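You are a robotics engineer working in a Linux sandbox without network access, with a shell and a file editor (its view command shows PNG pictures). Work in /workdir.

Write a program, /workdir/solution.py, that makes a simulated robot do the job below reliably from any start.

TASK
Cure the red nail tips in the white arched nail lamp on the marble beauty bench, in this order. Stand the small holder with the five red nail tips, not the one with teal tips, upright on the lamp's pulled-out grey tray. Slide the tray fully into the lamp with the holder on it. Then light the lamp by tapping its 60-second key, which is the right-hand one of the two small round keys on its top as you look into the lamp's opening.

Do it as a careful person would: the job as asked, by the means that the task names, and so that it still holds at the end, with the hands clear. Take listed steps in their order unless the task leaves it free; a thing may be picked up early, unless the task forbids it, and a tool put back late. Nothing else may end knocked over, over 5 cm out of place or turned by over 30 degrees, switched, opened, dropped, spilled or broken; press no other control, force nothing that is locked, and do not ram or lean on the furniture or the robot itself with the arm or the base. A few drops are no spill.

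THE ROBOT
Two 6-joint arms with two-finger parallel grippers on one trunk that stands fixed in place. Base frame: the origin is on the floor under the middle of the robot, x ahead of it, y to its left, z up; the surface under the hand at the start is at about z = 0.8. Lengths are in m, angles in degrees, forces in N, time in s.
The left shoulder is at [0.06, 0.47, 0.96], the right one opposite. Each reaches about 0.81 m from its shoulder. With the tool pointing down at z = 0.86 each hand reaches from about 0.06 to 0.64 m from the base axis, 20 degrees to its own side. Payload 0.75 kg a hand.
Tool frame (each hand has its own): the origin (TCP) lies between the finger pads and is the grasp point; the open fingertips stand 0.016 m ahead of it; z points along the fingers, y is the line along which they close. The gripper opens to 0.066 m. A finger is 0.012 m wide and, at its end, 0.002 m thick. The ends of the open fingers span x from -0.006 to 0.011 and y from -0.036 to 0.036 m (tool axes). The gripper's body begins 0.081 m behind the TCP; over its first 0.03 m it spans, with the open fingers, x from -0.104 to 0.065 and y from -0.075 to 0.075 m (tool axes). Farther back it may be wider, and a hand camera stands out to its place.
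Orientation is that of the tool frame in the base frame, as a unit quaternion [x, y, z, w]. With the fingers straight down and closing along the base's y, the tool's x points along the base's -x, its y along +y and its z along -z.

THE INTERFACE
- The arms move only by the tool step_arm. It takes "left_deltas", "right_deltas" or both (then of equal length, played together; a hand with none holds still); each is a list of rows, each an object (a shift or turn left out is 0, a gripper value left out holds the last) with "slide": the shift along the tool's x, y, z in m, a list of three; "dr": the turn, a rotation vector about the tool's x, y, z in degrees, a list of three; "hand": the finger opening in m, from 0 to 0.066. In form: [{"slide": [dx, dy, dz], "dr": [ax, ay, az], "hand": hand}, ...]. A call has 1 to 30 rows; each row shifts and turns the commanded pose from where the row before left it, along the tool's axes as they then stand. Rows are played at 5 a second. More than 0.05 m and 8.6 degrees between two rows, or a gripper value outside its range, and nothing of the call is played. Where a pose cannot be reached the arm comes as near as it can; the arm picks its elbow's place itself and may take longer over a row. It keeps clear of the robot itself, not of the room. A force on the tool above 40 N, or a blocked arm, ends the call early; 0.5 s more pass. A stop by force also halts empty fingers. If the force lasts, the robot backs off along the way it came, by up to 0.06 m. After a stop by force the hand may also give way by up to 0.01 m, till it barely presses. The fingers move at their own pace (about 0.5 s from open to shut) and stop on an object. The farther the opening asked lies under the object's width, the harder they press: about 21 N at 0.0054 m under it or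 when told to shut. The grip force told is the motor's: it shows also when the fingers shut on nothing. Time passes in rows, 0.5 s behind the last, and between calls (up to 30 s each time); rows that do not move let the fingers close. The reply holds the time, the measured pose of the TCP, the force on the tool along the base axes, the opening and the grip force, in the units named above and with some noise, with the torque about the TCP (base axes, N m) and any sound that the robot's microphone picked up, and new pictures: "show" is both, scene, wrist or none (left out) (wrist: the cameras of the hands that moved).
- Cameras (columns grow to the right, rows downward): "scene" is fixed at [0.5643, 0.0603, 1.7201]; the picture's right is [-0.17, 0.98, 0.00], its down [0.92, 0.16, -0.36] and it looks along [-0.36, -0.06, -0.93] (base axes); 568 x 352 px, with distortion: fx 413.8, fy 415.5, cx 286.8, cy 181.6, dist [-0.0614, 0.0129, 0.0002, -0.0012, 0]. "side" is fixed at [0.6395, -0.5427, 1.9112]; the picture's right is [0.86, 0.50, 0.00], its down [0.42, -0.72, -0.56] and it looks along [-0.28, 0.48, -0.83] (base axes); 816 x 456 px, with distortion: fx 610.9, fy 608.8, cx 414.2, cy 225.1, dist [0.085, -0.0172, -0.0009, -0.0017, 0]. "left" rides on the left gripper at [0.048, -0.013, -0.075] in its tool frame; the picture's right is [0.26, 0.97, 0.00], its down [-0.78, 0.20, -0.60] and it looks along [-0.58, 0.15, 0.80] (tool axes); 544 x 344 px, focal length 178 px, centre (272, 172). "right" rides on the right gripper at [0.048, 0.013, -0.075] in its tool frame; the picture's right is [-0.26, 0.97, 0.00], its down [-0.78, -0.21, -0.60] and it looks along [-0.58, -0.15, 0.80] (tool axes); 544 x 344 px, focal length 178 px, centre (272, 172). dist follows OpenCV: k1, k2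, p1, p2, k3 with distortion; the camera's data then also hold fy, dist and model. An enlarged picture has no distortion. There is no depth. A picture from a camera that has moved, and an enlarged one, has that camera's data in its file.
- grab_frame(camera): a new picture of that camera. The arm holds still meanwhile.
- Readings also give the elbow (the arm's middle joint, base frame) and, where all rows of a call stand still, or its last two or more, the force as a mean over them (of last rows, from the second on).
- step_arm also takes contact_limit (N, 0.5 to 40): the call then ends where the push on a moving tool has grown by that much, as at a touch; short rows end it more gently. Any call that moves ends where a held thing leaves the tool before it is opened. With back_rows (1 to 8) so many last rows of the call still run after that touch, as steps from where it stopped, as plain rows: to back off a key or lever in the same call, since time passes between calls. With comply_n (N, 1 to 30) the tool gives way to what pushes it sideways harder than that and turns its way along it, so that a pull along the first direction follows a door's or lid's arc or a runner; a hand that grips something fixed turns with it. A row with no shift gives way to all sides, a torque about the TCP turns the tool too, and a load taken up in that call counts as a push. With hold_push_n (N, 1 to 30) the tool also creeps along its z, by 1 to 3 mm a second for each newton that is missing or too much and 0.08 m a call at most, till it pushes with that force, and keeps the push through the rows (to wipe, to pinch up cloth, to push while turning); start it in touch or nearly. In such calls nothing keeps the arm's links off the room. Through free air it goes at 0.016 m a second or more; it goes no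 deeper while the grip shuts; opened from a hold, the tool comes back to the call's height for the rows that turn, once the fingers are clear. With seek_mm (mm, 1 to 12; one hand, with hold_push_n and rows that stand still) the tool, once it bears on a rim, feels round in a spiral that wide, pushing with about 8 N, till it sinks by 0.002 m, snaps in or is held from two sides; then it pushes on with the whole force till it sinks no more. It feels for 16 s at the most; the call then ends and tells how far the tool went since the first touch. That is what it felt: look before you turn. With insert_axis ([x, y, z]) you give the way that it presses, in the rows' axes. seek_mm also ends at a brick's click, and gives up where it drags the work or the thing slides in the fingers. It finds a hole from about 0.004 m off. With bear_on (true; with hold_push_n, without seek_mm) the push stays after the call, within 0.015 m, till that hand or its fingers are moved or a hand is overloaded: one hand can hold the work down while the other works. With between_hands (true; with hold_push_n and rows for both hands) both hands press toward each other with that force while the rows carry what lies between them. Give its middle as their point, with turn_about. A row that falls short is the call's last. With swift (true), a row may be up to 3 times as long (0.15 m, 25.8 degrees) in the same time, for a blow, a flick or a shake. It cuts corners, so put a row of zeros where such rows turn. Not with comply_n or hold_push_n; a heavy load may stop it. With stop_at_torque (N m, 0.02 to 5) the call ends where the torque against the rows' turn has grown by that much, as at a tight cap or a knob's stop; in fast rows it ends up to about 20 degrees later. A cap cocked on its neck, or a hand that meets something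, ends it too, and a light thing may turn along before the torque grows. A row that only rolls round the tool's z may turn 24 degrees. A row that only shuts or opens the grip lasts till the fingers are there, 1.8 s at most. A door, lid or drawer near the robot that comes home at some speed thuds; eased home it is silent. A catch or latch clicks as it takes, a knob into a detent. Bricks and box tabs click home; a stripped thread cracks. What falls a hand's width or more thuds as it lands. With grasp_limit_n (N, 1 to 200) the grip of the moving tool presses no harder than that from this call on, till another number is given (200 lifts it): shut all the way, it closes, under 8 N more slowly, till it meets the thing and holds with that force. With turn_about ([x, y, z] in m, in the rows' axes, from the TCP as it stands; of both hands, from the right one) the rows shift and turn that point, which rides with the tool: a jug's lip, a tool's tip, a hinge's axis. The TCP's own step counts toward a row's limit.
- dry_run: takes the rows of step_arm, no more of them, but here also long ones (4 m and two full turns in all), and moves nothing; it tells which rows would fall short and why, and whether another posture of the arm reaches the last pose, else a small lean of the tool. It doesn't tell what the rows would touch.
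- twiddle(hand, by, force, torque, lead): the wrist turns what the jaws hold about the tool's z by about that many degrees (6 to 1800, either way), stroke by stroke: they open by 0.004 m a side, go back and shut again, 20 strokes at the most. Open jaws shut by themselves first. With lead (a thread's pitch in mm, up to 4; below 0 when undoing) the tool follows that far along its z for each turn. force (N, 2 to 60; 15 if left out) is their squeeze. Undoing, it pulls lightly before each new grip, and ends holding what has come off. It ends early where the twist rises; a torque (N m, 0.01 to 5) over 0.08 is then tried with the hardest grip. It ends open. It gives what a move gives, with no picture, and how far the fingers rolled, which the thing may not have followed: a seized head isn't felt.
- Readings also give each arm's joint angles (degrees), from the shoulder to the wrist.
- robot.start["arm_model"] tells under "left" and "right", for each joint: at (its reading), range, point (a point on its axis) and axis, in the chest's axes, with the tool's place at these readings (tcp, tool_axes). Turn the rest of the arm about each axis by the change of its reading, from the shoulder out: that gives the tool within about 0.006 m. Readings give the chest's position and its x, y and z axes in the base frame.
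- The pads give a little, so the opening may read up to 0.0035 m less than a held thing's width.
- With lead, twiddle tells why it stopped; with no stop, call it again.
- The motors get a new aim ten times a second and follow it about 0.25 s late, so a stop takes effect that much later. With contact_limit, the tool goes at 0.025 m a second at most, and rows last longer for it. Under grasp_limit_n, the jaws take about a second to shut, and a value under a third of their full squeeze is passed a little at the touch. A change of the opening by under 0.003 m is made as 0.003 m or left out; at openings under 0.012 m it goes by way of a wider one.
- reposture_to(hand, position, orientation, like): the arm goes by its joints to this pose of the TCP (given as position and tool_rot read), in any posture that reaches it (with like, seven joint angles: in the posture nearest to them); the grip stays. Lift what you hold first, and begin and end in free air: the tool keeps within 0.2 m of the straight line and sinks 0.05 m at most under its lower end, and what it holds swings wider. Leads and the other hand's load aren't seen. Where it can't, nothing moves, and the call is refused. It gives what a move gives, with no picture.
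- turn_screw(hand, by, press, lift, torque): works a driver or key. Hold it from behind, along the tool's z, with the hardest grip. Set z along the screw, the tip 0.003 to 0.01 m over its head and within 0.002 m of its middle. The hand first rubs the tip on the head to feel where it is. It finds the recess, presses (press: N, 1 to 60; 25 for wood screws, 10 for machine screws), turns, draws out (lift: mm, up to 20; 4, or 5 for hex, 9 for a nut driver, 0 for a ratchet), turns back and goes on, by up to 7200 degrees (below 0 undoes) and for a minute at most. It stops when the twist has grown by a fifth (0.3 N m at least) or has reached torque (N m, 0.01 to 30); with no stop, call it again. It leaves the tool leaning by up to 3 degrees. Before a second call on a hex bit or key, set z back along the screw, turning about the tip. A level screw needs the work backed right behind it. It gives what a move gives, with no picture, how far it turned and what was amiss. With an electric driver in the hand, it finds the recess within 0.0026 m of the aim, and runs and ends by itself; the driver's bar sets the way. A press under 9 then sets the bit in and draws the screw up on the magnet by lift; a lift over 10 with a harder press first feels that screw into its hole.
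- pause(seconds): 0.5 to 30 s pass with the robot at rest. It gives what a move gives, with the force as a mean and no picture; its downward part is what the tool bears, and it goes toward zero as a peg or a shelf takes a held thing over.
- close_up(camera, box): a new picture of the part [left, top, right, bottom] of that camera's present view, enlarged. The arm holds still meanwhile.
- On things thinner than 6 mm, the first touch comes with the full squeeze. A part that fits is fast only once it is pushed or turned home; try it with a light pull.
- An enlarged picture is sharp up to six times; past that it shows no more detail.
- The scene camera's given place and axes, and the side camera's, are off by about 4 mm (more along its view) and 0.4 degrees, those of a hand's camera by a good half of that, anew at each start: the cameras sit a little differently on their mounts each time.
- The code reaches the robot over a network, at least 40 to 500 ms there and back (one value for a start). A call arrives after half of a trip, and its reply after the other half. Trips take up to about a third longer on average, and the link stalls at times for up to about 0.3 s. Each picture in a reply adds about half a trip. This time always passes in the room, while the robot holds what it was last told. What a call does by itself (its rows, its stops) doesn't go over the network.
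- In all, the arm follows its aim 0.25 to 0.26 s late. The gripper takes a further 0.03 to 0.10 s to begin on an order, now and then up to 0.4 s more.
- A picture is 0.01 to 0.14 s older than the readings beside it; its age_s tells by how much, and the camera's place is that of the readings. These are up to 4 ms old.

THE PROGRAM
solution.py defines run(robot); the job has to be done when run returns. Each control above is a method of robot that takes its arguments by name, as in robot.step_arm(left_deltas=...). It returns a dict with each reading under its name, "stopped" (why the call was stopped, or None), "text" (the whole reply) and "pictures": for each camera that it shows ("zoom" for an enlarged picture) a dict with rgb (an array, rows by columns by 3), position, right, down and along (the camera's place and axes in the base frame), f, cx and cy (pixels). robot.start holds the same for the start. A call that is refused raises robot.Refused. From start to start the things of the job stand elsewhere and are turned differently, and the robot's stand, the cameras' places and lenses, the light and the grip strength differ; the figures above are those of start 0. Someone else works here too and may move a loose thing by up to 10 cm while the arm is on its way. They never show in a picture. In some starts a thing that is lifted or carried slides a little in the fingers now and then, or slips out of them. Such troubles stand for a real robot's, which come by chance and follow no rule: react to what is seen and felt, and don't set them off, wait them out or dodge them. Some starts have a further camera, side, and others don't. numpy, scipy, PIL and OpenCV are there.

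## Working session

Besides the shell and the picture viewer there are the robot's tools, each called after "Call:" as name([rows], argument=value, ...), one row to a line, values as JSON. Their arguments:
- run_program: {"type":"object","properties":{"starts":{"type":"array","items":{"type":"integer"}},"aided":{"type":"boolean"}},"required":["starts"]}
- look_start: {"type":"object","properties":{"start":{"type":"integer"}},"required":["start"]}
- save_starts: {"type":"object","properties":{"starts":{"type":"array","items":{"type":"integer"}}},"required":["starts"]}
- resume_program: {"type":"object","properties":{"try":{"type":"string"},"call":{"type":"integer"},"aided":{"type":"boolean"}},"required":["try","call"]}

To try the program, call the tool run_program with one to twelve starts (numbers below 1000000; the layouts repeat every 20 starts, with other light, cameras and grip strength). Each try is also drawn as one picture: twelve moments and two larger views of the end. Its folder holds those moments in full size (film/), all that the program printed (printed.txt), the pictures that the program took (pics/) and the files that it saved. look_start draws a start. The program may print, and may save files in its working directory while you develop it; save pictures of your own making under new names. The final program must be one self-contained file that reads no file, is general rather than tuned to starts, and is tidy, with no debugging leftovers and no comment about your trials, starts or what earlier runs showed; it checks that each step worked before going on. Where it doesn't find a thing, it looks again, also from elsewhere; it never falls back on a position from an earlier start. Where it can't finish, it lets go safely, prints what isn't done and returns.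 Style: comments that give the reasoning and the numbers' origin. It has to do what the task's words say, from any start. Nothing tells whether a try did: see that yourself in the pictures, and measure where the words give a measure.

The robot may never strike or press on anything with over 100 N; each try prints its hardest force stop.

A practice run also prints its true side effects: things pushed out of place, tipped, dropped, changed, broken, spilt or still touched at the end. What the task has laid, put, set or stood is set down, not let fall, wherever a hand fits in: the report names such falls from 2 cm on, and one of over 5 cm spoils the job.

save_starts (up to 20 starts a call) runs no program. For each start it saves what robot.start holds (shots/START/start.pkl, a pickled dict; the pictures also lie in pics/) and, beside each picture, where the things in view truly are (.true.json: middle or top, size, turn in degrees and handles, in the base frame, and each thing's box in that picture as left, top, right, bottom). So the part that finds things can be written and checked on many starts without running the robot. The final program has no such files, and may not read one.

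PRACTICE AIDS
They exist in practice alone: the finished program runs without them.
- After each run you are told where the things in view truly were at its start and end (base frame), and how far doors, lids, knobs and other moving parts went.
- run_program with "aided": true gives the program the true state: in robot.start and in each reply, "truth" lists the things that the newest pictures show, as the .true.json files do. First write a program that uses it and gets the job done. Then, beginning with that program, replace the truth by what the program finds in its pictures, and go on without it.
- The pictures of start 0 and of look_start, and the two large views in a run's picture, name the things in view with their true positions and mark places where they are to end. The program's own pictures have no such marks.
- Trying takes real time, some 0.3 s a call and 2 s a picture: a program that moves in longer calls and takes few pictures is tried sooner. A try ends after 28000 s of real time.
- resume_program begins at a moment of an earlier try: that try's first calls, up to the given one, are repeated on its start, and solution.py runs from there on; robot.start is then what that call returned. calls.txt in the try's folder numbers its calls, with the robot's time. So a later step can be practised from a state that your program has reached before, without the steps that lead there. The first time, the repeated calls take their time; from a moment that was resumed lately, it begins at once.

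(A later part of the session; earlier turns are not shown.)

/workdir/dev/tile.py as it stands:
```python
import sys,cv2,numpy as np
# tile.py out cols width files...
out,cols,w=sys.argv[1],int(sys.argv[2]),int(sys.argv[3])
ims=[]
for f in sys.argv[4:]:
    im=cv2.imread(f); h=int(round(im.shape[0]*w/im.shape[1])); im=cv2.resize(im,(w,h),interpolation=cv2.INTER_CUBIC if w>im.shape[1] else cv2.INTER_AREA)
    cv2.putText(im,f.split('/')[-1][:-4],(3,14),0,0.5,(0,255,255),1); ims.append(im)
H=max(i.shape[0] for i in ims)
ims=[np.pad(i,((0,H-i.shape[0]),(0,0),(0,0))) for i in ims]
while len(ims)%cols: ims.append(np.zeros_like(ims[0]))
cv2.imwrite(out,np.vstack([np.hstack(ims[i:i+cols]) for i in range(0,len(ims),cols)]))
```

Call:
run_program(starts=[61401,152605,233347,347708,419990,505031,666653,720014,838395,951239])

```text
start 61401: the program ran to its end; ended at 175 s after 129 calls; force stops 0; side effects: none; picture: runs/020_start61401/film.png
truly, at the start (base frame, m): nail tip stand middle [0.313, -0.025, 0.812], turned 95.0 degrees; nail lamp tray inside top [0.425, -0.06, 0.809], turned -90.0 degrees; nail lamp tray middle [0.424, -0.06, 0.808], slid to 0.115 (shut 0.0, open 0.115); nail lamp sixty second button middle [0.53, -0.078, 0.901], slid to -0.0 (shut 0.0, open 0.003); wax warmer power switch middle [0.455, -0.3, 0.855], turned to -7.0 degrees (shut -7.0, open 7.0); wax pot middle [0.34, -0.34, 0.851], turned -90.0 degrees; wax warmer heat dial middle [0.429, -0.37, 0.824], turned to 0.0 degrees (shut 0.0, open 90.0); ultraviolet steriliser start button middle [0.458, 0.16, 0.846], slid to -0.0 (shut 0.0, open 0.003); nail tip stand middle [0.235, -0.12, 0.812], turned -90.0 degrees; nail lamp thirty second button middle [0.53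, -0.042, 0.901], slid to -0.0 (shut 0.0, open 0.003); wax warmer middle [0.535, -0.34, 0.842], turned -90.0 degrees; hair slide middle [0.29, 0.24, 0.806], turned -90.0 degrees; face brush middle [0.36, 0.24, 0.807], turned -90.0 degrees; nail lamp middle [0.567, -0.06, 0.851], turned -90.0 degrees; ultraviolet steriliser lid middle [0.539, 0.24, 0.866], turned to -0.0 degrees (shut 0.0, open 100.0); ultraviolet steriliser middle [0.521, 0.24, 0.829], turned -90.0 degrees
truly, at the end (base frame, m): nail tip stand middle [0.53, -0.063, 0.821], turned 74.0 degrees; nail lamp tray inside top [0.541, -0.061, 0.809], turned -91.0 degrees; nail lamp tray middle [0.54, -0.061, 0.808], slid to 0.0 (shut 0.0, open 0.115); nail lamp sixty second button middle [0.531, -0.079, 0.901], slid to -0.0 (shut 0.0, open 0.003); cosmetics fridge power switch middle [0.415, 0.49, 1.097], turned to 7.0 degrees (shut -7.0, open 7.0); wax pot middle [0.34, -0.34, 0.851], turned -90.0 degrees; hair slide middle [0.29, 0.24, 0.806], turned -90.0 degrees; cosmetics fridge door middle [0.405, 0.559, 0.94], turned to 0.0 degrees (shut 0.0, open 110.0); face brush middle [0.36, 0.24, 0.807], turned -90.0 degrees; wax warmer power switch middle [0.455, -0.3, 0.855], turned to -7.0 degrees (shut -7.0, open 7.0); wax warmer heat dial middle [0.429, -0.37, 0.824], turned to 0.0 degrees (shut 0.0, open 90.0); gel eye mask middle [0.3, 0.54, 0.806], turned -90.0 degrees; nail tip stand middle [0.235, -0.12, 0.812], turned -90.0 degrees; heated roller middle [0.33, -0.61, 0.833], turned -90.0 degrees; ultraviolet steriliser start button middle [0.458, 0.16, 0.846], slid to -0.0 (shut 0.0, open 0.003); wax warmer middle [0.535, -0.34, 0.842], turned -90.0 degrees
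truly, parts that move: nail lamp tray slides from 0 (shut) to 115 (open) mm: 115 at the start, -0 to 115 on the way, 0 at the end; nail lamp sixty second button slides from 0 (shut) to 3 (open) mm: -0 at the start, -0 to 2.8 on the way, -0 at the end; wax warmer power switch turns from -7 (shut) to 7 (open) degrees: -7 at the start, -7 to -7 on the way, -7 at the end; wax warmer heat dial turns from 0 (shut) to 90 (open) degrees: 0 at the start, 0 to 0 on the way, 0 at the end; ultraviolet steriliser start button slides from 0 (shut) to 3 (open) mm: -0 at the start, -0 to -0 on the way, -0 at the end; nail lamp thirty second button slides from 0 (shut) to 3 (open) mm: -0 at the start, -0 to -0 on the way, -0 at the end; ultraviolet steriliser lid turns from 0 (shut) to 100 (open) degrees: -0 at the start, -0 to -0 on the way, -0 at the end; cosmetics fridge power switch turns from -7 (shut) to 7 (open) degrees: 7 at the start, 7 to 7 on the way, 7 at the end

start 152605: the program ran to its end; ended at 169 s after 131 calls; force stops 0; side effects: none; picture: runs/020_start152605/film.png
truly, at the start (base frame, m): nail tip stand middle [0.322, 0.141, 0.812], turned -68.0 degrees; nail lamp tray inside top [0.475, -0.01, 0.809], turned -90.0 degrees; nail lamp tray middle [0.474, -0.01, 0.808], slid to 0.115 (shut 0.0, open 0.115); nail lamp sixty second button middle [0.58, -0.028, 0.901], slid to -0.0 (shut 0.0, open 0.003); ultraviolet steriliser start button middle [0.508, 0.21, 0.846], slid to -0.0 (shut 0.0, open 0.003); nail tip stand middle [0.34, 0.004, 0.812], turned -90.0 degrees; hair slide middle [0.34, 0.29, 0.806], turned -90.0 degrees; face brush middle [0.41, 0.29, 0.807], turned -90.0 degrees; nail lamp thirty second button middle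 [0.58, 0.008, 0.901], slid to -0.0 (shut 0.0, open 0.003); wax pot middle [0.39, -0.29, 0.851], turned -90.0 degrees; ultraviolet steriliser lid middle [0.589, 0.29, 0.866], turned to -0.0 degrees (shut 0.0, open 100.0); ultraviolet steriliser middle [0.571, 0.29, 0.829], turned -90.0 degrees; wax warmer power switch middle [0.505, -0.25, 0.855], turned to -7.0 degrees (shut -7.0, open 7.0); nail lamp middle [0.617, -0.01, 0.851], turned -90.0 degrees; wax warmer heat dial middle [0.48, -0.32, 0.824], turned to 0.0 degrees (shut 0.0, open 90.0); cosmetics fridge power switch middle [0.465, 0.54, 1.097], turned to 7.0 degrees (shut -7.0, open 7.0)
truly, at the end (base frame, m): nail tip stand middle [0.582, -0.009, 0.821], turned -74.0 degrees; nail lamp tray inside top [0.59, -0.011, 0.809], turned -89.0 degrees; nail lamp tray middle [0.589, -0.011, 0.808], slid to 0.0 (shut 0.0, open 0.115); nail lamp sixty second button middle [0.58, -0.029, 0.901], slid to -0.0 (shut 0.0, open 0.003); hair slide middle [0.34, 0.29, 0.806], turned -90.0 degrees; wax pot middle [0.39, -0.29, 0.851], turned -90.0 degrees; cosmetics fridge power switch middle [0.465, 0.54, 1.097], turned to 7.0 degrees (shut -7.0, open 7.0); face brush middle [0.41, 0.29, 0.807], turned -90.0 degrees; heated roller middle [0.38, -0.56, 0.833], turned -90.0 degrees; wax warmer heat dial middle [0.48, -0.32, 0.824], turned to 0.0 degrees (shut 0.0, open 90.0); wax warmer power switch middle [0.505, -0.25, 0.855], turned to -7.0 degrees (shut -7.0, open 7.0); cosmetics fridge door middle [0.455, 0.609, 0.94], turned to 0.0 degrees (shut 0.0, open 110.0); gel eye mask middle [0.35, 0.59, 0.806], turned -90.0 degrees; ultraviolet steriliser start button middle [0.508, 0.21, 0.846], slid to -0.0 (shut 0.0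, open 0.003)
truly, parts that move: nail lamp tray slides from 0 (shut) to 115 (open) mm: 115 at the start, -0 to 115 on the way, 0 at the end; nail lamp sixty second button slides from 0 (shut) to 3 (open) mm: -0 at the start, -0 to 2.1 on the way, -0 at the end; ultraviolet steriliser start button slides from 0 (shut) to 3 (open) mm: -0 at the start, -0 to -0 on the way, -0 at the end; nail lamp thirty second button slides from 0 (shut) to 3 (open) mm: -0 at the start, -0 to -0 on the way, -0 at the end; ultraviolet steriliser lid turns from 0 (shut) to 100 (open) degrees: -0 at the start, -0 to -0 on the way, -0 at the end; wax warmer power switch turns from -7 (shut) to 7 (open) degrees: -7 at the start, -7 to -7 on the way, -7 at the end; wax warmer heat dial turns from 0 (shut) to 90 (open) degrees: 0 at the start, 0 to 0 on the way, 0 at the end; cosmetics fridge power switch turns from -7 (shut) to 7 (open) degrees: 7 at the start, 7 to 7 on the way, 7 at the end

start 233347: the program ran to its end; ended at 231 s after 141 calls; force stops 0; side effects: none; picture: runs/020_start233347/film.png
truly, at the start (base frame, m): nail tip stand middle [0.306, 0.07, 0.812], turned 162.0 degrees; nail lamp tray inside top [0.425, -0.01, 0.809], turned -90.0 degrees; nail lamp tray middle [0.424, -0.01, 0.808], slid to 0.115 (shut 0.0, open 0.115); nail lamp sixty second button middle [0.53, -0.028, 0.901], slid to -0.0 (shut 0.0, open 0.003); ultraviolet steriliser start button middle [0.458, 0.21, 0.846], slid to -0.0 (shut 0.0, open 0.003); hair slide middle [0.29, 0.29, 0.806], turned -90.0 degrees; face brush middle [0.36, 0.29, 0.807], turned -90.0 degrees; nail tip stand middle [0.29, -0.152, 0.812], turned -90.0 degrees; nail lamp thirty second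 button middle [0.53, 0.008, 0.901], slid to -0.0 (shut 0.0, open 0.003); ultraviolet steriliser lid middle [0.539, 0.29, 0.866], turned to -0.0 degrees (shut 0.0, open 100.0); ultraviolet steriliser middle [0.521, 0.29, 0.829], turned -90.0 degrees; wax pot middle [0.34, -0.29, 0.851], turned -90.0 degrees; wax warmer power switch middle [0.455, -0.25, 0.855], turned to -7.0 degrees (shut -7.0, open 7.0); nail lamp middle [0.567, -0.01, 0.851], turned -90.0 degrees; cosmetics fridge power switch middle [0.415, 0.54, 1.097], turned to 7.0 degrees (shut -7.0, open 7.0); wax warmer middle [0.535, -0.29, 0.842], turned -90.0 degrees
truly, at the end (base frame, m): nail tip stand middle [0.532, -0.012, 0.821], turned 104.0 degrees; nail lamp tray inside top [0.541, -0.012, 0.809], turned -91.0 degrees; nail lamp tray middle [0.541, -0.012, 0.808], slid to 0.0 (shut 0.0, open 0.115); nail lamp sixty second button middle [0.531, -0.03, 0.901], slid to -0.0 (shut 0.0, open 0.003); cosmetics fridge power switch middle [0.415, 0.54, 1.097], turned to 7.0 degrees (shut -7.0, open 7.0); wax pot middle [0.34, -0.29, 0.851], turned -90.0 degrees; hair slide middle [0.29, 0.29, 0.806], turned -90.0 degrees; face brush middle [0.36, 0.29, 0.807], turned -90.0 degrees; wax warmer heat dial middle [0.43, -0.32, 0.824], turned to 0.0 degrees (shut 0.0, open 90.0); nail tip stand middle [0.29, -0.152, 0.812], turned -90.0 degrees; wax warmer power switch middle [0.455, -0.25, 0.855], turned to -7.0 degrees (shut -7.0, open 7.0); cosmetics fridge door middle [0.405, 0.609, 0.94], turned to 0.0 degrees (shut 0.0, open 110.0); heated roller middle [0.33, -0.56, 0.833], turned -90.0 degrees; gel eye mask middle [0.3, 0.59, 0.806], turned -90.0 degrees; ultraviolet steriliser start button middle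 [0.458, 0.21, 0.846], slid to -0.0 (shut 0.0, open 0.003); ultraviolet steriliser middle [0.521, 0.29, 0.829], turned -90.0 degrees
truly, parts that move: nail lamp tray slides from 0 (shut) to 115 (open) mm: 115 at the start, -0 to 115 on the way, 0 at the end; nail lamp sixty second button slides from 0 (shut) to 3 (open) mm: -0 at the start, -0 to 2.1 on the way, -0 at the end; ultraviolet steriliser start button slides from 0 (shut) to 3 (open) mm: -0 at the start, -0 to -0 on the way, -0 at the end; nail lamp thirty second button slides from 0 (shut) to 3 (open) mm: -0 at the start, -0 to -0 on the way, -0 at the end; ultraviolet steriliser lid turns from 0 (shut) to 100 (open) degrees: -0 at the start, -0 to -0 on the way, -0 at the end; wax warmer power switch turns from -7 (shut) to 7 (open) degrees: -7 at the start, -7 to -7 on the way, -7 at the end; cosmetics fridge power switch turns from -7 (shut) to 7 (open) degrees: 7 at the start, 7 to 7 on the way, 7 at the end; cosmetics fridge door turns from 0 (shut) to 110 (open) degrees: 0 at the start, 0 to 0 on the way, 0 at the end
Looking again: the holder is not where it was.

start 347708: the program ran to its end; ended at 186 s after 148 calls; force stops 0; side effects: none; picture: runs/020_start347708/film.png
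truly, at the start (base frame, m): nail tip stand middle [0.398, 0.15, 0.812], turned 14.0 degrees; nail lamp tray inside top [0.425, 0.04, 0.809], turned -90.0 degrees; nail lamp tray middle [0.424, 0.04, 0.808], slid to 0.115 (shut 0.0, open 0.115); nail lamp sixty second button middle [0.53, 0.022, 0.901], slid to -0.0 (shut 0.0, open 0.003); wax pot middle [0.34, -0.24, 0.851], turned -90.0 degrees; nail tip stand middle [0.29, 0.015, 0.812], turned -90.0 degrees; wax warmer power switch middle [0.455, -0.2, 0.855], turned to -7.0 degrees (shut -7.0, open 7.0); ultraviolet steriliser start button middle [0.458, 0.26, 0.846], slid to -0.0 (shut 0.0, open 0.003); wax warmer heat dial middle [0.429, -0.27, 0.824], turned to 0.0 degrees (shut 0.0, open 90.0); hair slide middle [0.29, 0.34, 0.806], turned -90.0 degrees; face brush middle [0.36, 0.34, 0.807], turned -90.0 degrees; nail lamp thirty second button middle [0.53, 0.058, 0.901], slid to -0.0 (shut 0.0, open 0.003); ultraviolet steriliser lid middle [0.539, 0.34, 0.866], turned to -0.0 degrees (shut 0.0, open 100.0); wax warmer middle [0.535, -0.24, 0.842], turned -90.0 degrees; ultraviolet steriliser middle [0.521, 0.34, 0.829], turned -90.0 degrees; nail lamp middle [0.567, 0.04, 0.851], turned -90.0 degrees
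truly, at the end (base frame, m): nail tip stand middle [0.532, 0.038, 0.821], turned -75.0 degrees; nail lamp tray inside top [0.542, 0.038, 0.809], turned -90.0 degrees; nail lamp tray middle [0.541, 0.038, 0.808], slid to 0.0 (shut 0.0, open 0.115); nail lamp sixty second button middle [0.532, 0.02, 0.901], slid to -0.0 (shut 0.0, open 0.003); hair slide middle [0.29, 0.34, 0.806], turned -90.0 degrees; wax pot middle [0.34, -0.24, 0.851], turned -90.0 degrees; face brush middle [0.36, 0.34, 0.807], turned -90.0 degrees; heated roller middle [0.33, -0.51, 0.833], turned -90.0 degrees; wax warmer heat dial middle [0.429, -0.27, 0.824], turned to 0.0 degrees (shut 0.0, open 90.0); ultraviolet steriliser start button middle [0.458, 0.26, 0.846], slid to -0.0 (shut 0.0, open 0.003); wax warmer power switch middle [0.455, -0.2, 0.855], turned to -7.0 degrees (shut -7.0, open 7.0); ultraviolet steriliser middle [0.521, 0.34, 0.829], turned -90.0 degrees; ultraviolet steriliser lid middle [0.539, 0.34, 0.866], turned to -0.0 degrees (shut 0.0, open 100.0); heated roller middle [0.55, -0.45, 0.873], turned -90.0 degrees; roller heater lid middle [0.551, -0.51, 0.898], turned to -0.0 degrees (shut 0.0, open 88.0); wax warmer middle [0.535, -0.24, 0.842], turned -90.0 degrees
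truly, parts that move: nail lamp tray slides from 0 (shut) to 115 (open) mm: 115 at the start, -0 to 115 on the way, 0 at the end; nail lamp sixty second button slides from 0 (shut) to 3 (open) mm: -0 at the start, -0 to 2 on the way, -0 at the end; wax warmer power switch turns from -7 (shut) to 7 (open) degrees: -7 at the start, -7 to -7 on the way, -7 at the end; ultraviolet steriliser start button slides from 0 (shut) to 3 (open) mm: -0 at the start, -0 to -0 on the way, -0 at the end; wax warmer heat dial turns from 0 (shut) to 90 (open) degrees: 0 at the start, 0 to 0 on the way, 0 at the end; nail lamp thirty second button slides from 0 (shut) to 3 (open) mm: -0 at the start, -0 to -0 on the way, -0 at the end; ultraviolet steriliser lid turns from 0 (shut) to 100 (open) degrees: -0 at the start, -0 to -0 on the way, -0 at the end; cosmetics fridge door turns from 0 (shut) to 110 (open) degrees: 0 at the start, 0 to 0 on the way, 0 at the end
Looking again: the holder is not where it was.

start 419990: the program ran to its end; ended at 228 s after 144 calls; force stops 0; side effects: none; picture: runs/020_start419990/film.png
truly, at the start (base frame, m): nail tip stand middle [0.289, 0.043, 0.812], turned -10.0 degrees; nail lamp tray inside top [0.425, -0.01, 0.809], turned -90.0 degrees; nail lamp tray middle [0.424, -0.01, 0.808], slid to 0.115 (shut 0.0, open 0.115); nail lamp sixty second button middle [0.53, -0.028, 0.901], slid to -0.0 (shut 0.0, open 0.003); ultraviolet steriliser start button middle [0.458, 0.21, 0.846], slid to -0.0 (shut 0.0, open 0.003); hair slide middle [0.29, 0.29, 0.806], turned -90.0 degrees; face brush middle [0.36, 0.29, 0.807], turned -90.0 degrees; nail lamp thirty second button middle [0.53, 0.008, 0.901], slid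 to -0.0 (shut 0.0, open 0.003); nail tip stand middle [0.238, -0.07, 0.812], turned -90.0 degrees; ultraviolet steriliser lid middle [0.539, 0.29, 0.866], turned to -0.0 degrees (shut 0.0, open 100.0); ultraviolet steriliser middle [0.521, 0.29, 0.829], turned -90.0 degrees; wax pot middle [0.34, -0.29, 0.851], turned -90.0 degrees; wax warmer power switch middle [0.455, -0.25, 0.855], turned to -7.0 degrees (shut -7.0, open 7.0); nail lamp middle [0.567, -0.01, 0.851], turned -90.0 degrees; wax warmer heat dial middle [0.429, -0.32, 0.824], turned to 0.0 degrees (shut 0.0, open 90.0); cosmetics fridge power switch middle [0.415, 0.54, 1.097], turned to 7.0 degrees (shut -7.0, open 7.0)
truly, at the end (base frame, m): nail tip stand middle [0.533, -0.008, 0.821], turned -76.0 degrees; nail lamp tray inside top [0.543, -0.01, 0.809], turned -91.0 degrees; nail lamp tray middle [0.542, -0.01, 0.808], slid to 0.0 (shut 0.0, open 0.115); nail lamp sixty second button middle [0.532, -0.028, 0.901], slid to -0.0 (shut 0.0, open 0.003); wax pot middle [0.34, -0.29, 0.851], turned -90.0 degrees; cosmetics fridge power switch middle [0.415, 0.54, 1.097], turned to 7.0 degrees (shut -7.0, open 7.0); hair slide middle [0.29, 0.29, 0.806], turned -90.0 degrees; face brush middle [0.36, 0.29, 0.807], turned -90.0 degrees; wax warmer heat dial middle [0.429, -0.32, 0.824], turned to 0.0 degrees (shut 0.0, open 90.0); heated roller middle [0.33, -0.56, 0.833], turned -90.0 degrees; wax warmer power switch middle [0.455, -0.25, 0.855], turned to -7.0 degrees (shut -7.0, open 7.0); cosmetics fridge door middle [0.405, 0.609, 0.94], turned to 0.0 degrees (shut 0.0, open 110.0); ultraviolet steriliser start button middle [0.458, 0.21, 0.846], slid to -0.0 (shut 0.0, open 0.003); nail tip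 stand middle [0.238, -0.07, 0.812], turned -90.0 degrees; ultraviolet steriliser middle [0.521, 0.29, 0.829], turned -90.0 degrees; ultraviolet steriliser lid middle [0.539, 0.29, 0.866], turned to -0.0 degrees (shut 0.0, open 100.0)
truly, parts that move: nail lamp tray slides from 0 (shut) to 115 (open) mm: 115 at the start, -0 to 115 on the way, 0 at the end; nail lamp sixty second button slides from 0 (shut) to 3 (open) mm: -0 at the start, -0 to 2.3 on the way, -0 at the end; ultraviolet steriliser start button slides from 0 (shut) to 3 (open) mm: -0 at the start, -0 to -0 on the way, -0 at the end; nail lamp thirty second button slides from 0 (shut) to 3 (open) mm: -0 at the start, -0 to -0 on the way, -0 at the end; ultraviolet steriliser lid turns from 0 (shut) to 100 (open) degrees: -0 at the start, -0 to -0 on the way, -0 at the end; wax warmer power switch turns from -7 (shut) to 7 (open) degrees: -7 at the start, -7 to -7 on the way, -7 at the end; wax warmer heat dial turns from 0 (shut) to 90 (open) degrees: 0 at the start, 0 to 0 on the way, 0 at the end; cosmetics fridge power switch turns from -7 (shut) to 7 (open) degrees: 7 at the start, 7 to 7 on the way, 7 at the end
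Looking again: the holder is not where it was.

start 505031: the program ran to its end; ended at 178 s after 129 calls; force stops 0; side effects: none; picture: runs/020_start505031/film.png
truly, at the start (base frame, m): nail tip stand middle [0.279, -0.013, 0.812], turned 3.0 degrees; nail lamp tray inside top [0.425, -0.06, 0.809], turned -90.0 degrees; nail lamp tray middle [0.424, -0.06, 0.808], slid to 0.115 (shut 0.0, open 0.115); nail lamp sixty second button middle [0.53, -0.078, 0.901], slid to -0.0 (shut 0.0, open 0.003); wax warmer power switch middle [0.455, -0.3, 0.855], turned to -7.0 degrees (shut -7.0, open 7.0); wax pot middle [0.34, -0.34, 0.851], turned -90.0 degrees; nail tip stand middle [0.29, -0.169, 0.812], turned -90.0 degrees; ultraviolet steriliser start button middle [0.458, 0.16, 0.846], slid to -0.0 (shut 0.0, open 0.003); wax warmer heat dial middle [0.43, -0.37, 0.824], turned to 0.0 degrees (shut 0.0, open 90.0); hair slide middle [0.29, 0.24, 0.806], turned -90.0 degrees; nail lamp thirty second button middle [0.53, -0.042, 0.901], slid to -0.0 (shut 0.0, open 0.003); face brush middle [0.36, 0.24, 0.807], turned -90.0 degrees; wax warmer middle [0.535, -0.34, 0.842], turned -90.0 degrees; nail lamp middle [0.567, -0.06, 0.851], turned -90.0 degrees; ultraviolet steriliser lid middle [0.539, 0.24, 0.866], turned to -0.0 degrees (shut 0.0, open 100.0); ultraviolet steriliser middle [0.521, 0.24, 0.829], turned -90.0 degrees
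truly, at the end (base frame, m): nail tip stand middle [0.53, -0.06, 0.821], turned 75.0 degrees; nail lamp tray inside top [0.542, -0.058, 0.809], turned -90.0 degrees; nail lamp tray middle [0.541, -0.058, 0.808], slid to 0.0 (shut 0.0, open 0.115); nail lamp sixty second button middle [0.532, -0.076, 0.901], slid to -0.0 (shut 0.0, open 0.003); cosmetics fridge power switch middle [0.415, 0.49, 1.097], turned to 7.0 degrees (shut -7.0, open 7.0); wax pot middle [0.34, -0.34, 0.851], turned -90.0 degrees; hair slide middle [0.29, 0.24, 0.806], turned -90.0 degrees; cosmetics fridge door middle [0.405, 0.559, 0.94], turned to 0.0 degrees (shut 0.0, open 110.0); face brush middle [0.36, 0.24, 0.807], turned -90.0 degrees; wax warmer power switch middle [0.455, -0.3, 0.855], turned to -7.0 degrees (shut -7.0, open 7.0); wax warmer heat dial middle [0.43, -0.37, 0.824], turned to 0.0 degrees (shut 0.0, open 90.0); nail tip stand middle [0.29, -0.169, 0.812], turned -90.0 degrees; gel eye mask middle [0.3, 0.54, 0.806], turned -90.0 degrees; heated roller middle [0.33, -0.61, 0.833], turned -90.0 degrees; ultraviolet steriliser start button middle [0.458, 0.16, 0.846], slid to -0.0 (shut 0.0, open 0.003); wax warmer middle [0.535, -0.34, 0.842], turned -90.0 degrees
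truly, parts that move: nail lamp tray slides from 0 (shut) to 115 (open) mm: 115 at the start, -0 to 115 on the way, 0 at the end; nail lamp sixty second button slides from 0 (shut) to 3 (open) mm: -0 at the start, -0 to 2.9 on the way, -0 at the end; wax warmer power switch turns from -7 (shut) to 7 (open) degrees: -7 at the start, -7 to -7 on the way, -7 at the end; ultraviolet steriliser start button slides from 0 (shut) to 3 (open) mm: -0 at the start, -0 to -0 on the way, -0 at the end; wax warmer heat dial turns from 0 (shut) to 90 (open) degrees: 0 at the start, 0 to 0 on the way, 0 at the end; nail lamp thirty second button slides from 0 (shut) to 3 (open) mm: -0 at the start, -0 to -0 on the way, -0 at the end; ultraviolet steriliser lid turns from 0 (shut) to 100 (open) degrees: -0 at the start, -0 to -0 on the way, -0 at the end; cosmetics fridge power switch turns from -7 (shut) to 7 (open) degrees: 7 at the start, 7 to 7 on the way, 7 at the end

start 666653: the program ran to its end; ended at 224 s after 123 calls; force stops 0; side effects: none; picture: runs/020_start666653/film.png
truly, at the start (base frame, m): nail tip stand middle [0.266, -0.044, 0.812], turned -31.0 degrees; nail lamp tray inside top [0.425, -0.01, 0.809], turned -90.0 degrees; nail lamp tray middle [0.424, -0.01, 0.808], slid to 0.115 (shut 0.0, open 0.115); nail lamp sixty second button middle [0.53, -0.028, 0.901], slid to -0.0 (shut 0.0, open 0.003); nail tip stand middle [0.29, -0.155, 0.812], turned -90.0 degrees; ultraviolet steriliser start button middle [0.458, 0.21, 0.846], slid to -0.0 (shut 0.0, open 0.003); hair slide middle [0.29, 0.29, 0.806], turned -90.0 degrees; wax pot middle [0.34, -0.29, 0.851], turned -90.0 degrees; nail lamp thirty second button middle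 [0.53, 0.008, 0.901], slid to -0.0 (shut 0.0, open 0.003); face brush middle [0.36, 0.29, 0.807], turned -90.0 degrees; wax warmer power switch middle [0.455, -0.25, 0.855], turned to -7.0 degrees (shut -7.0, open 7.0); wax warmer heat dial middle [0.43, -0.32, 0.824], turned to 0.0 degrees (shut 0.0, open 90.0); ultraviolet steriliser lid middle [0.539, 0.29, 0.866], turned to -0.0 degrees (shut 0.0, open 100.0); ultraviolet steriliser middle [0.521, 0.29, 0.829], turned -90.0 degrees; nail lamp middle [0.567, -0.01, 0.851], turned -90.0 degrees; wax warmer middle [0.535, -0.29, 0.842], turned -90.0 degrees
truly, at the end (base frame, m): nail tip stand middle [0.532, -0.012, 0.821], turned 75.0 degrees; nail lamp tray inside top [0.542, -0.008, 0.809], turned -90.0 degrees; nail lamp tray middle [0.541, -0.008, 0.808], slid to 0.0 (shut 0.0, open 0.115); nail lamp sixty second button middle [0.532, -0.026, 0.901], slid to -0.0 (shut 0.0, open 0.003); cosmetics fridge power switch middle [0.415, 0.54, 1.097], turned to 7.0 degrees (shut -7.0, open 7.0); wax pot middle [0.34, -0.29, 0.851], turned -90.0 degrees; hair slide middle [0.29, 0.29, 0.806], turned -90.0 degrees; face brush middle [0.36, 0.29, 0.807], turned -90.0 degrees; nail tip stand middle [0.29, -0.155, 0.812], turned -90.0 degrees; wax warmer heat dial middle [0.43, -0.32, 0.824], turned to 0.0 degrees (shut 0.0, open 90.0); heated roller middle [0.33, -0.56, 0.833], turned -90.0 degrees; cosmetics fridge door middle [0.405, 0.609, 0.94], turned to 0.0 degrees (shut 0.0, open 110.0); wax warmer power switch middle [0.455, -0.25, 0.855], turned to -7.0 degrees (shut -7.0, open 7.0); gel eye mask middle [0.3, 0.59, 0.806], turned -90.0 degrees; ultraviolet steriliser start button middle [0.458, 0.21, 0.846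], slid to -0.0 (shut 0.0, open 0.003); ultraviolet steriliser middle [0.521, 0.29, 0.829], turned -90.0 degrees
truly, parts that move: nail lamp tray slides from 0 (shut) to 115 (open) mm: 115 at the start, -0 to 115 on the way, 0 at the end; nail lamp sixty second button slides from 0 (shut) to 3 (open) mm: -0 at the start, -0 to 2.4 on the way, -0 at the end; ultraviolet steriliser start button slides from 0 (shut) to 3 (open) mm: -0 at the start, -0 to -0 on the way, -0 at the end; nail lamp thirty second button slides from 0 (shut) to 3 (open) mm: -0 at the start, -0 to -0 on the way, -0 at the end; wax warmer power switch turns from -7 (shut) to 7 (open) degrees: -7 at the start, -7 to -7 on the way, -7 at the end; wax warmer heat dial turns from 0 (shut) to 90 (open) degrees: 0 at the start, 0 to 0 on the way, 0 at the end; ultraviolet steriliser lid turns from 0 (shut) to 100 (open) degrees: -0 at the start, -0 to -0 on the way, -0 at the end; cosmetics fridge power switch turns from -7 (shut) to 7 (open) degrees: 7 at the start, 7 to 7 on the way, 7 at the end

start 720014: the program ran to its end; ended at 173 s after 127 calls; force stops 0; side effects: none; picture: runs/020_start720014/film.png
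truly, at the start (base frame, m): nail tip stand middle [0.265, -0.067, 0.812], turned 114.0 degrees; nail lamp tray inside top [0.425, -0.06, 0.809], turned -90.0 degrees; nail lamp tray middle [0.424, -0.06, 0.808], slid to 0.115 (shut 0.0, open 0.115); nail lamp sixty second button middle [0.53, -0.078, 0.901], slid to -0.0 (shut 0.0, open 0.003); ultraviolet steriliser start button middle [0.458, 0.16, 0.846], slid to -0.0 (shut 0.0, open 0.003); hair slide middle [0.29, 0.24, 0.806], turned -90.0 degrees; nail tip stand middle [0.29, -0.207, 0.812], turned -90.0 degrees; face brush middle [0.36, 0.24, 0.807], turned -90.0 degrees; wax warmer power switch middle [0.455, -0.3, 0.855], turned to -7.0 degrees (shut -7.0, open 7.0); nail lamp thirty second button middle [0.53, -0.042, 0.901], slid to -0.0 (shut 0.0, open 0.003); wax pot middle [0.34, -0.34, 0.851], turned -90.0 degrees; ultraviolet steriliser lid middle [0.539, 0.24, 0.866], turned to -0.0 degrees (shut 0.0, open 100.0); wax warmer heat dial middle [0.43, -0.37, 0.824], turned to 0.0 degrees (shut 0.0, open 90.0); ultraviolet steriliser middle [0.521, 0.24, 0.829], turned -90.0 degrees; nail lamp middle [0.567, -0.06, 0.851], turned -90.0 degrees; wax warmer middle [0.535, -0.34, 0.842], turned -90.0 degrees
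truly, at the end (base frame, m): nail tip stand middle [0.532, -0.065, 0.821], turned 73.0 degrees; nail lamp tray inside top [0.541, -0.061, 0.809], turned -92.0 degrees; nail lamp tray middle [0.54, -0.061, 0.808], slid to 0.0 (shut 0.0, open 0.115); nail lamp sixty second button middle [0.531, -0.078, 0.901], slid to -0.0 (shut 0.0, open 0.003); cosmetics fridge power switch middle [0.415, 0.49, 1.097], turned to 7.0 degrees (shut -7.0, open 7.0); wax pot middle [0.34, -0.34, 0.851], turned -90.0 degrees; hair slide middle [0.29, 0.24, 0.806], turned -90.0 degrees; nail tip stand middle [0.29, -0.207, 0.812], turned -90.0 degrees; cosmetics fridge door middle [0.405, 0.559, 0.94], turned to 0.0 degrees (shut 0.0, open 110.0); face brush middle [0.36, 0.24, 0.807], turned -90.0 degrees; wax warmer power switch middle [0.455, -0.3, 0.855], turned to -7.0 degrees (shut -7.0, open 7.0); wax warmer heat dial middle [0.43, -0.37, 0.824], turned to 0.0 degrees (shut 0.0, open 90.0); gel eye mask middle [0.3, 0.54, 0.806], turned -90.0 degrees; heated roller middle [0.33, -0.61, 0.833], turned -90.0 degrees; ultraviolet steriliser start button middle [0.458, 0.16, 0.846], slid to -0.0 (shut 0.0, open 0.003); wax warmer middle [0.535, -0.34, 0.842], turned -90.0 degrees
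truly, parts that move: nail lamp tray slides from 0 (shut) to 115 (open) mm: 115 at the start, -0 to 115 on the way, 0 at the end; nail lamp sixty second button slides from 0 (shut) to 3 (open) mm: -0 at the start, -0 to 1.5 on the way, -0 at the end; ultraviolet steriliser start button slides from 0 (shut) to 3 (open) mm: -0 at the start, -0 to -0 on the way, -0 at the end; wax warmer power switch turns from -7 (shut) to 7 (open) degrees: -7 at the start, -7 to -7 on the way, -7 at the end; nail lamp thirty second button slides from 0 (shut) to 3 (open) mm: -0 at the start, -0 to -0 on the way, -0 at the end; ultraviolet steriliser lid turns from 0 (shut) to 100 (open) degrees: -0 at the start, -0 to -0 on the way, -0 at the end; wax warmer heat dial turns from 0 (shut) to 90 (open) degrees: 0 at the start, 0 to 0 on the way, 0 at the end; cosmetics fridge power switch turns from -7 (shut) to 7 (open) degrees: 7 at the start, 7 to 7 on the way, 7 at the end

start 838395: the program ran to its end; ended at 159 s after 125 calls; force stops 0; side effects: none; picture: runs/020_start838395/film.png
truly, at the start (base frame, m): nail tip stand middle [0.285, 0.03, 0.812], turned -54.0 degrees; nail lamp tray inside top [0.425, -0.06, 0.809], turned -90.0 degrees; nail lamp tray middle [0.424, -0.06, 0.808], slid to 0.115 (shut 0.0, open 0.115); nail lamp sixty second button middle [0.53, -0.078, 0.901], slid to -0.0 (shut 0.0, open 0.003); nail tip stand middle [0.252, -0.12, 0.812], turned -90.0 degrees; ultraviolet steriliser start button middle [0.458, 0.16, 0.846], slid to -0.0 (shut 0.0, open 0.003); hair slide middle [0.29, 0.24, 0.806], turned -90.0 degrees; face brush middle [0.36, 0.24, 0.807], turned -90.0 degrees; nail lamp thirty second button middle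 [0.53, -0.042, 0.901], slid to -0.0 (shut 0.0, open 0.003); wax pot middle [0.34, -0.34, 0.851], turned -90.0 degrees; wax warmer power switch middle [0.455, -0.3, 0.855], turned to -7.0 degrees (shut -7.0, open 7.0); ultraviolet steriliser lid middle [0.539, 0.24, 0.866], turned to -0.0 degrees (shut 0.0, open 100.0); ultraviolet steriliser middle [0.521, 0.24, 0.829], turned -90.0 degrees; nail lamp middle [0.567, -0.06, 0.851], turned -90.0 degrees; cosmetics fridge power switch middle [0.415, 0.49, 1.097], turned to 7.0 degrees (shut -7.0, open 7.0); wax warmer heat dial middle [0.43, -0.37, 0.824], turned to 0.0 degrees (shut 0.0, open 90.0)
truly, at the end (base frame, m): nail tip stand middle [0.529, -0.063, 0.821], turned -106.0 degrees; nail lamp tray inside top [0.541, -0.06, 0.809], turned -90.0 degrees; nail lamp tray middle [0.54, -0.06, 0.808], slid to 0.0 (shut 0.0, open 0.115); nail lamp sixty second button middle [0.531, -0.078, 0.901], slid to -0.0 (shut 0.0, open 0.003); cosmetics fridge power switch middle [0.415, 0.49, 1.097], turned to 7.0 degrees (shut -7.0, open 7.0); wax pot middle [0.34, -0.34, 0.851], turned -90.0 degrees; hair slide middle [0.29, 0.24, 0.806], turned -90.0 degrees; cosmetics fridge door middle [0.405, 0.559, 0.94], turned to 0.0 degrees (shut 0.0, open 110.0); face brush middle [0.36, 0.24, 0.807], turned -90.0 degrees; wax warmer power switch middle [0.455, -0.3, 0.855], turned to -7.0 degrees (shut -7.0, open 7.0); wax warmer heat dial middle [0.43, -0.37, 0.824], turned to 0.0 degrees (shut 0.0, open 90.0); gel eye mask middle [0.3, 0.54, 0.806], turned -90.0 degrees; nail tip stand middle [0.252, -0.12, 0.812], turned -90.0 degrees; heated roller middle [0.33, -0.61, 0.833], turned -90.0 degrees; ultraviolet steriliser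 start button middle [0.458, 0.16, 0.846], slid to -0.0 (shut 0.0, open 0.003); wax warmer middle [0.535, -0.34, 0.842], turned -90.0 degrees
truly, parts that move: nail lamp tray slides from 0 (shut) to 115 (open) mm: 115 at the start, -0 to 115 on the way, 0 at the end; nail lamp sixty second button slides from 0 (shut) to 3 (open) mm: -0 at the start, -0 to 2.1 on the way, -0 at the end; ultraviolet steriliser start button slides from 0 (shut) to 3 (open) mm: -0 at the start, -0 to -0 on the way, -0 at the end; nail lamp thirty second button slides from 0 (shut) to 3 (open) mm: -0 at the start, -0 to -0 on the way, -0 at the end; wax warmer power switch turns from -7 (shut) to 7 (open) degrees: -7 at the start, -7 to -7 on the way, -7 at the end; ultraviolet steriliser lid turns from 0 (shut) to 100 (open) degrees: -0 at the start, -0 to -0 on the way, -0 at the end; cosmetics fridge power switch turns from -7 (shut) to 7 (open) degrees: 7 at the start, 7 to 7 on the way, 7 at the end; wax warmer heat dial turns from 0 (shut) to 90 (open) degrees: 0 at the start, 0 to 0 on the way, 0 at the end

start 951239: the program ran to its end; ended at 164 s after 132 calls; force stops 0; side effects: none; picture: runs/020_start951239/film.png
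truly, at the start (base frame, m): nail tip stand middle [0.24, 0.007, 0.812], turned 115.0 degrees; nail lamp tray inside top [0.425, -0.01, 0.809], turned -90.0 degrees; nail lamp tray middle [0.424, -0.01, 0.808], slid to 0.115 (shut 0.0, open 0.115); nail lamp sixty second button middle [0.53, -0.028, 0.901], slid to -0.0 (shut 0.0, open 0.003); ultraviolet steriliser start button middle [0.458, 0.21, 0.846], slid to -0.0 (shut 0.0, open 0.003); nail lamp thirty second button middle [0.53, 0.008, 0.901], slid to -0.0 (shut 0.0, open 0.003); nail tip stand middle [0.29, -0.174, 0.812], turned -90.0 degrees; face brush middle [0.36, 0.29, 0.807], turned -90.0 degrees; hair slide middle [0.29, 0.29, 0.806], turned -90.0 degrees; wax warmer power switch middle [0.455, -0.25, 0.855], turned to -7.0 degrees (shut -7.0, open 7.0); wax pot middle [0.34, -0.29, 0.851], turned -90.0 degrees; ultraviolet steriliser lid middle [0.539, 0.29, 0.866], turned to -0.0 degrees (shut 0.0, open 100.0); ultraviolet steriliser middle [0.521, 0.29, 0.829], turned -90.0 degrees; wax warmer heat dial middle [0.43, -0.32, 0.824], turned to 0.0 degrees (shut 0.0, open 90.0); nail lamp middle [0.567, -0.01, 0.851], turned -90.0 degrees; wax warmer middle [0.535, -0.29, 0.842], turned -90.0 degrees
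truly, at the end (base frame, m): nail tip stand middle [0.534, -0.013, 0.821], turned 73.0 degrees; nail lamp tray inside top [0.545, -0.01, 0.809], turned -93.0 degrees; nail lamp tray middle [0.544, -0.01, 0.808], slid to 0.0 (shut 0.0, open 0.115); nail lamp sixty second button middle [0.534, -0.028, 0.901], slid to -0.0 (shut 0.0, open 0.003); wax pot middle [0.34, -0.29, 0.851], turned -90.0 degrees; hair slide middle [0.29, 0.29, 0.806], turned -90.0 degrees; face brush middle [0.36, 0.29, 0.807], turned -90.0 degrees; nail tip stand middle [0.29, -0.174, 0.812], turned -90.0 degrees; wax warmer heat dial middle [0.43, -0.32, 0.824], turned to 0.0 degrees (shut 0.0, open 90.0); wax warmer power switch middle [0.455, -0.25, 0.855], turned to -7.0 degrees (shut -7.0, open 7.0); heated roller middle [0.33, -0.56, 0.833], turned -90.0 degrees; ultraviolet steriliser start button middle [0.458, 0.21, 0.846], slid to -0.0 (shut 0.0, open 0.003); ultraviolet steriliser middle [0.521, 0.29, 0.829], turned -90.0 degrees; ultraviolet steriliser lid middle [0.539, 0.29, 0.866], turned to -0.0 degrees (shut 0.0, open 100.0); wax warmer middle [0.535, -0.29, 0.842], turned -90.0 degrees; heated roller middle [0.55, -0.5, 0.873], turned -90.0 degrees
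truly, parts that move: nail lamp tray slides from 0 (shut) to 115 (open) mm: 115 at the start, -0 to 115 on the way, 0 at the end; nail lamp sixty second button slides from 0 (shut) to 3 (open) mm: -0 at the start, -0 to 2.5 on the way, -0 at the end; ultraviolet steriliser start button slides from 0 (shut) to 3 (open) mm: -0 at the start, -0 to -0 on the way, -0 at the end; nail lamp thirty second button slides from 0 (shut) to 3 (open) mm: -0 at the start, -0 to -0 on the way, -0 at the end; wax warmer power switch turns from -7 (shut) to 7 (open) degrees: -7 at the start, -7 to -7 on the way, -7 at the end; ultraviolet steriliser lid turns from 0 (shut) to 100 (open) degrees: -0 at the start, -0 to -0 on the way, -0 at the end; wax warmer heat dial turns from 0 (shut) to 90 (open) degrees: 0 at the start, 0 to 0 on the way, 0 at the end; cosmetics fridge door turns from 0 (shut) to 110 (open) degrees: 0 at the start, 0 to 0 on the way, 0 at the end
```

```bash
cd /workdir && md5sum solution.py dev/final_v2.py runs/020_start61401/solution.py && for d in runs/020_start*; do echo "== $d: $(cat $d/printed.txt | tr '\n' ' ')"; done; python3 dev/tile.py /tmp/end020.png 4 400 $(for d in runs/020_start*; do ls $d/pics/*zoom.png | tail -1; done); python3 dev/tile.py /tmp/film020.png 4 480 $(for d in runs/020_start*; do ls $d/film/*.png | tail -1; done)
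```

```text
2ee5cdb2bca49ed10700e4f313bbe807  solution.py
2ee5cdb2bca49ed10700e4f313bbe807  dev/final_v2.py
2ee5cdb2bca49ed10700e4f313bbe807  runs/020_start61401/solution.py
== runs/020_start152605: 
== runs/020_start233347: Looking again: the holder is not where it was. 
== runs/020_start347708: Looking again: the holder is not where it was. 
== runs/020_start419990: Looking again: the holder is not where it was. 
== runs/020_start505031: 
== runs/020_start61401: 
== runs/020_start666653: 
== runs/020_start720014: 
== runs/020_start838395: 
== runs/020_start951239: 
```

View /tmp/end020.png

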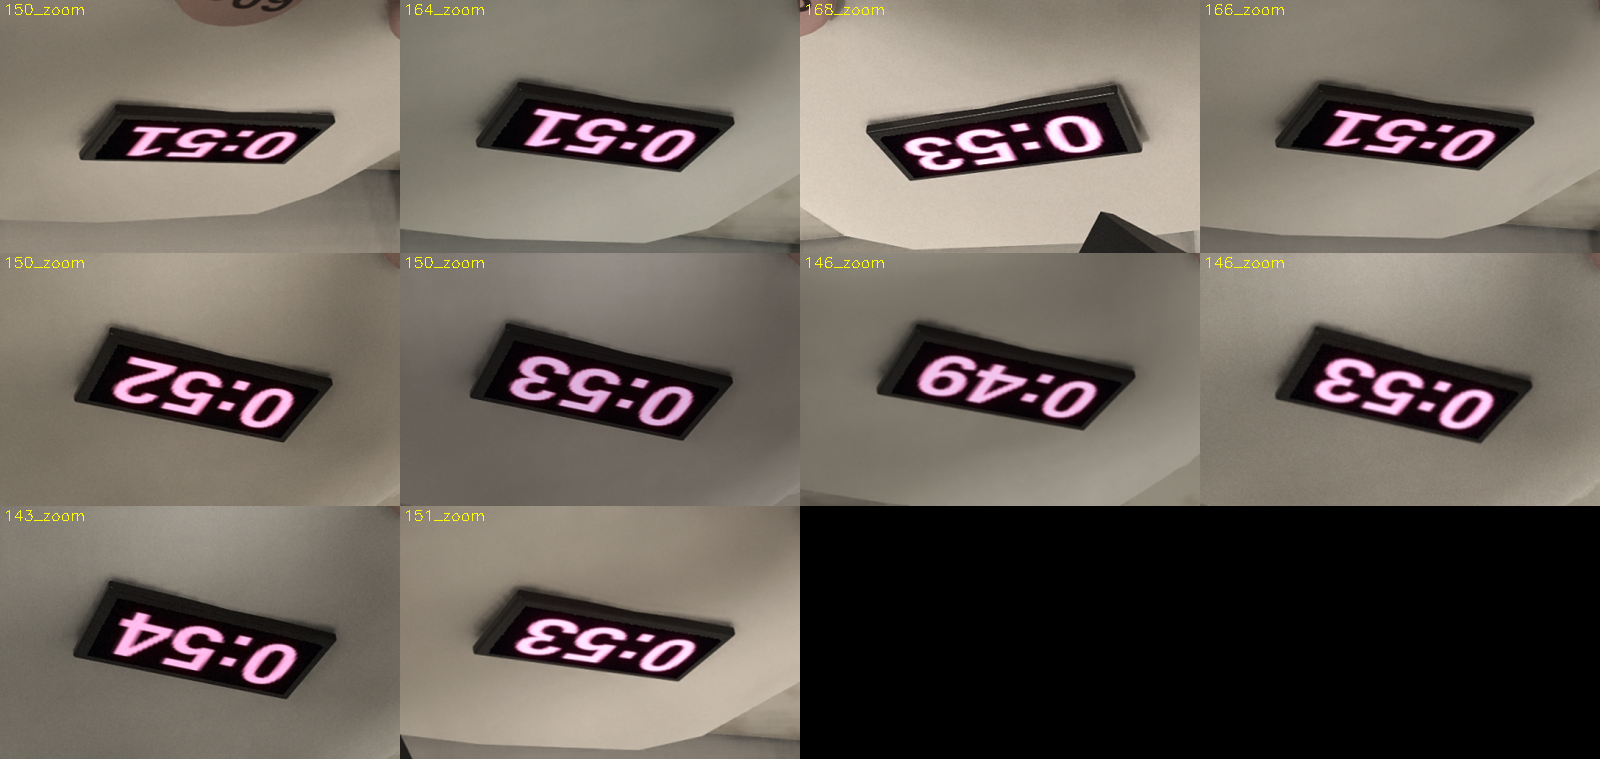

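View /tmp/film020.png

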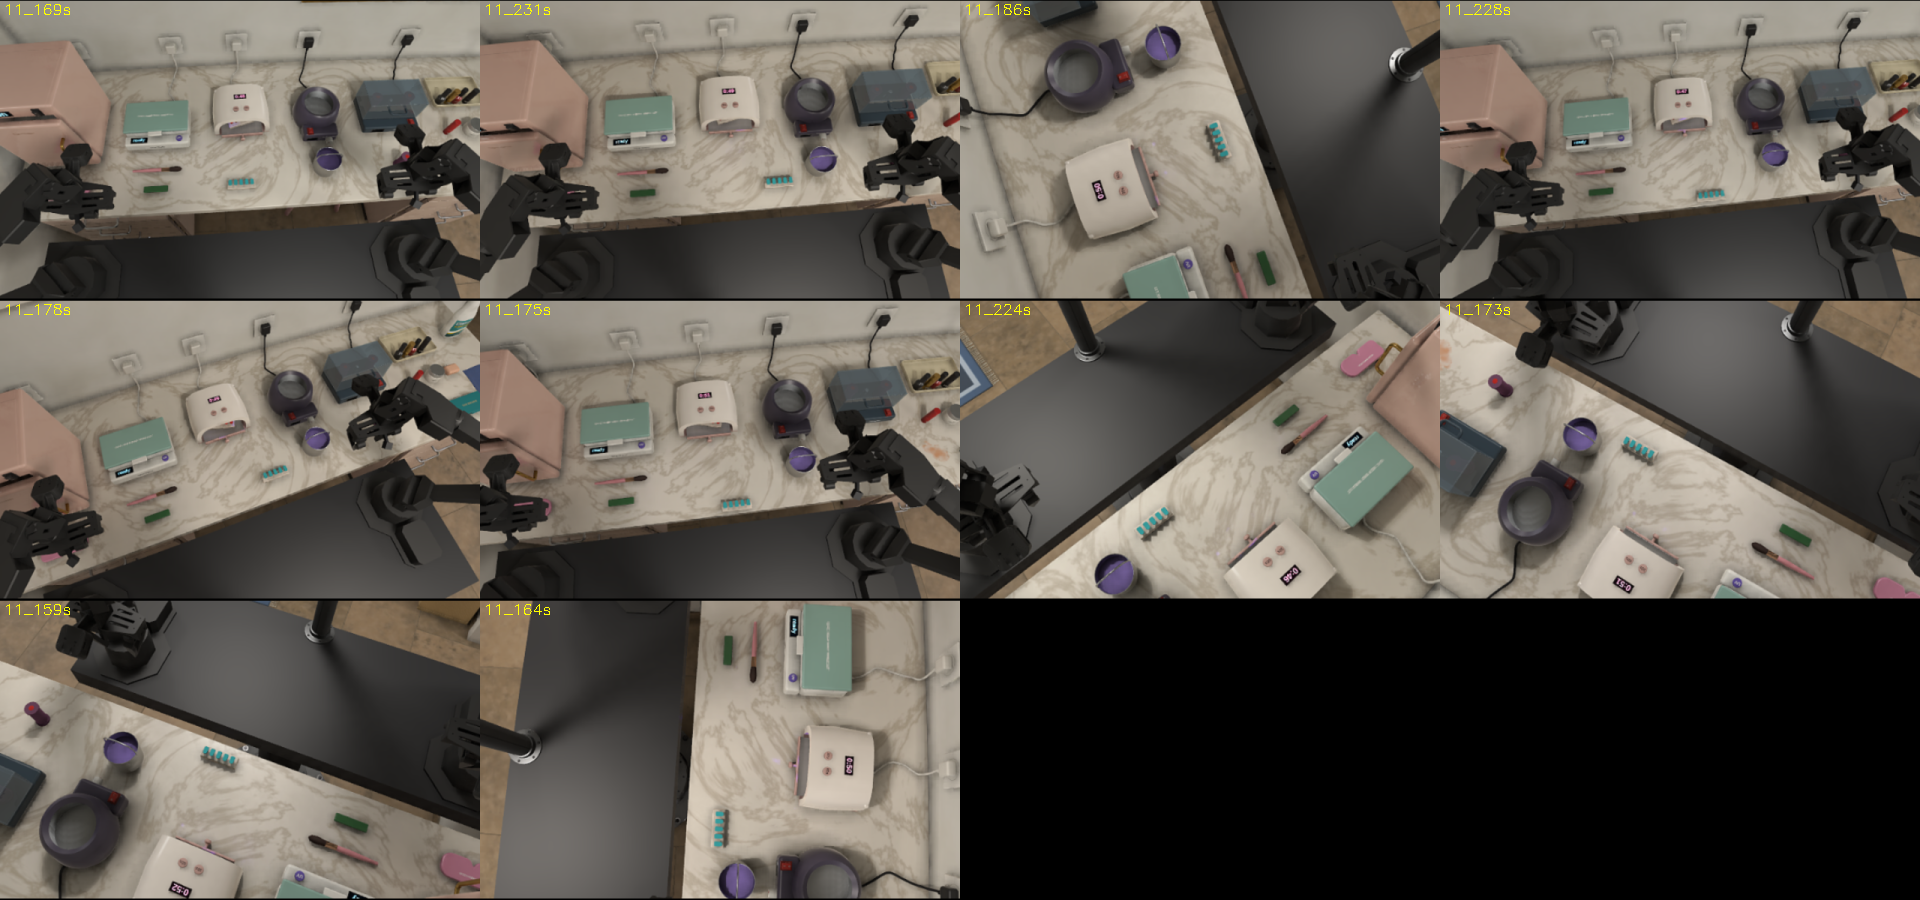

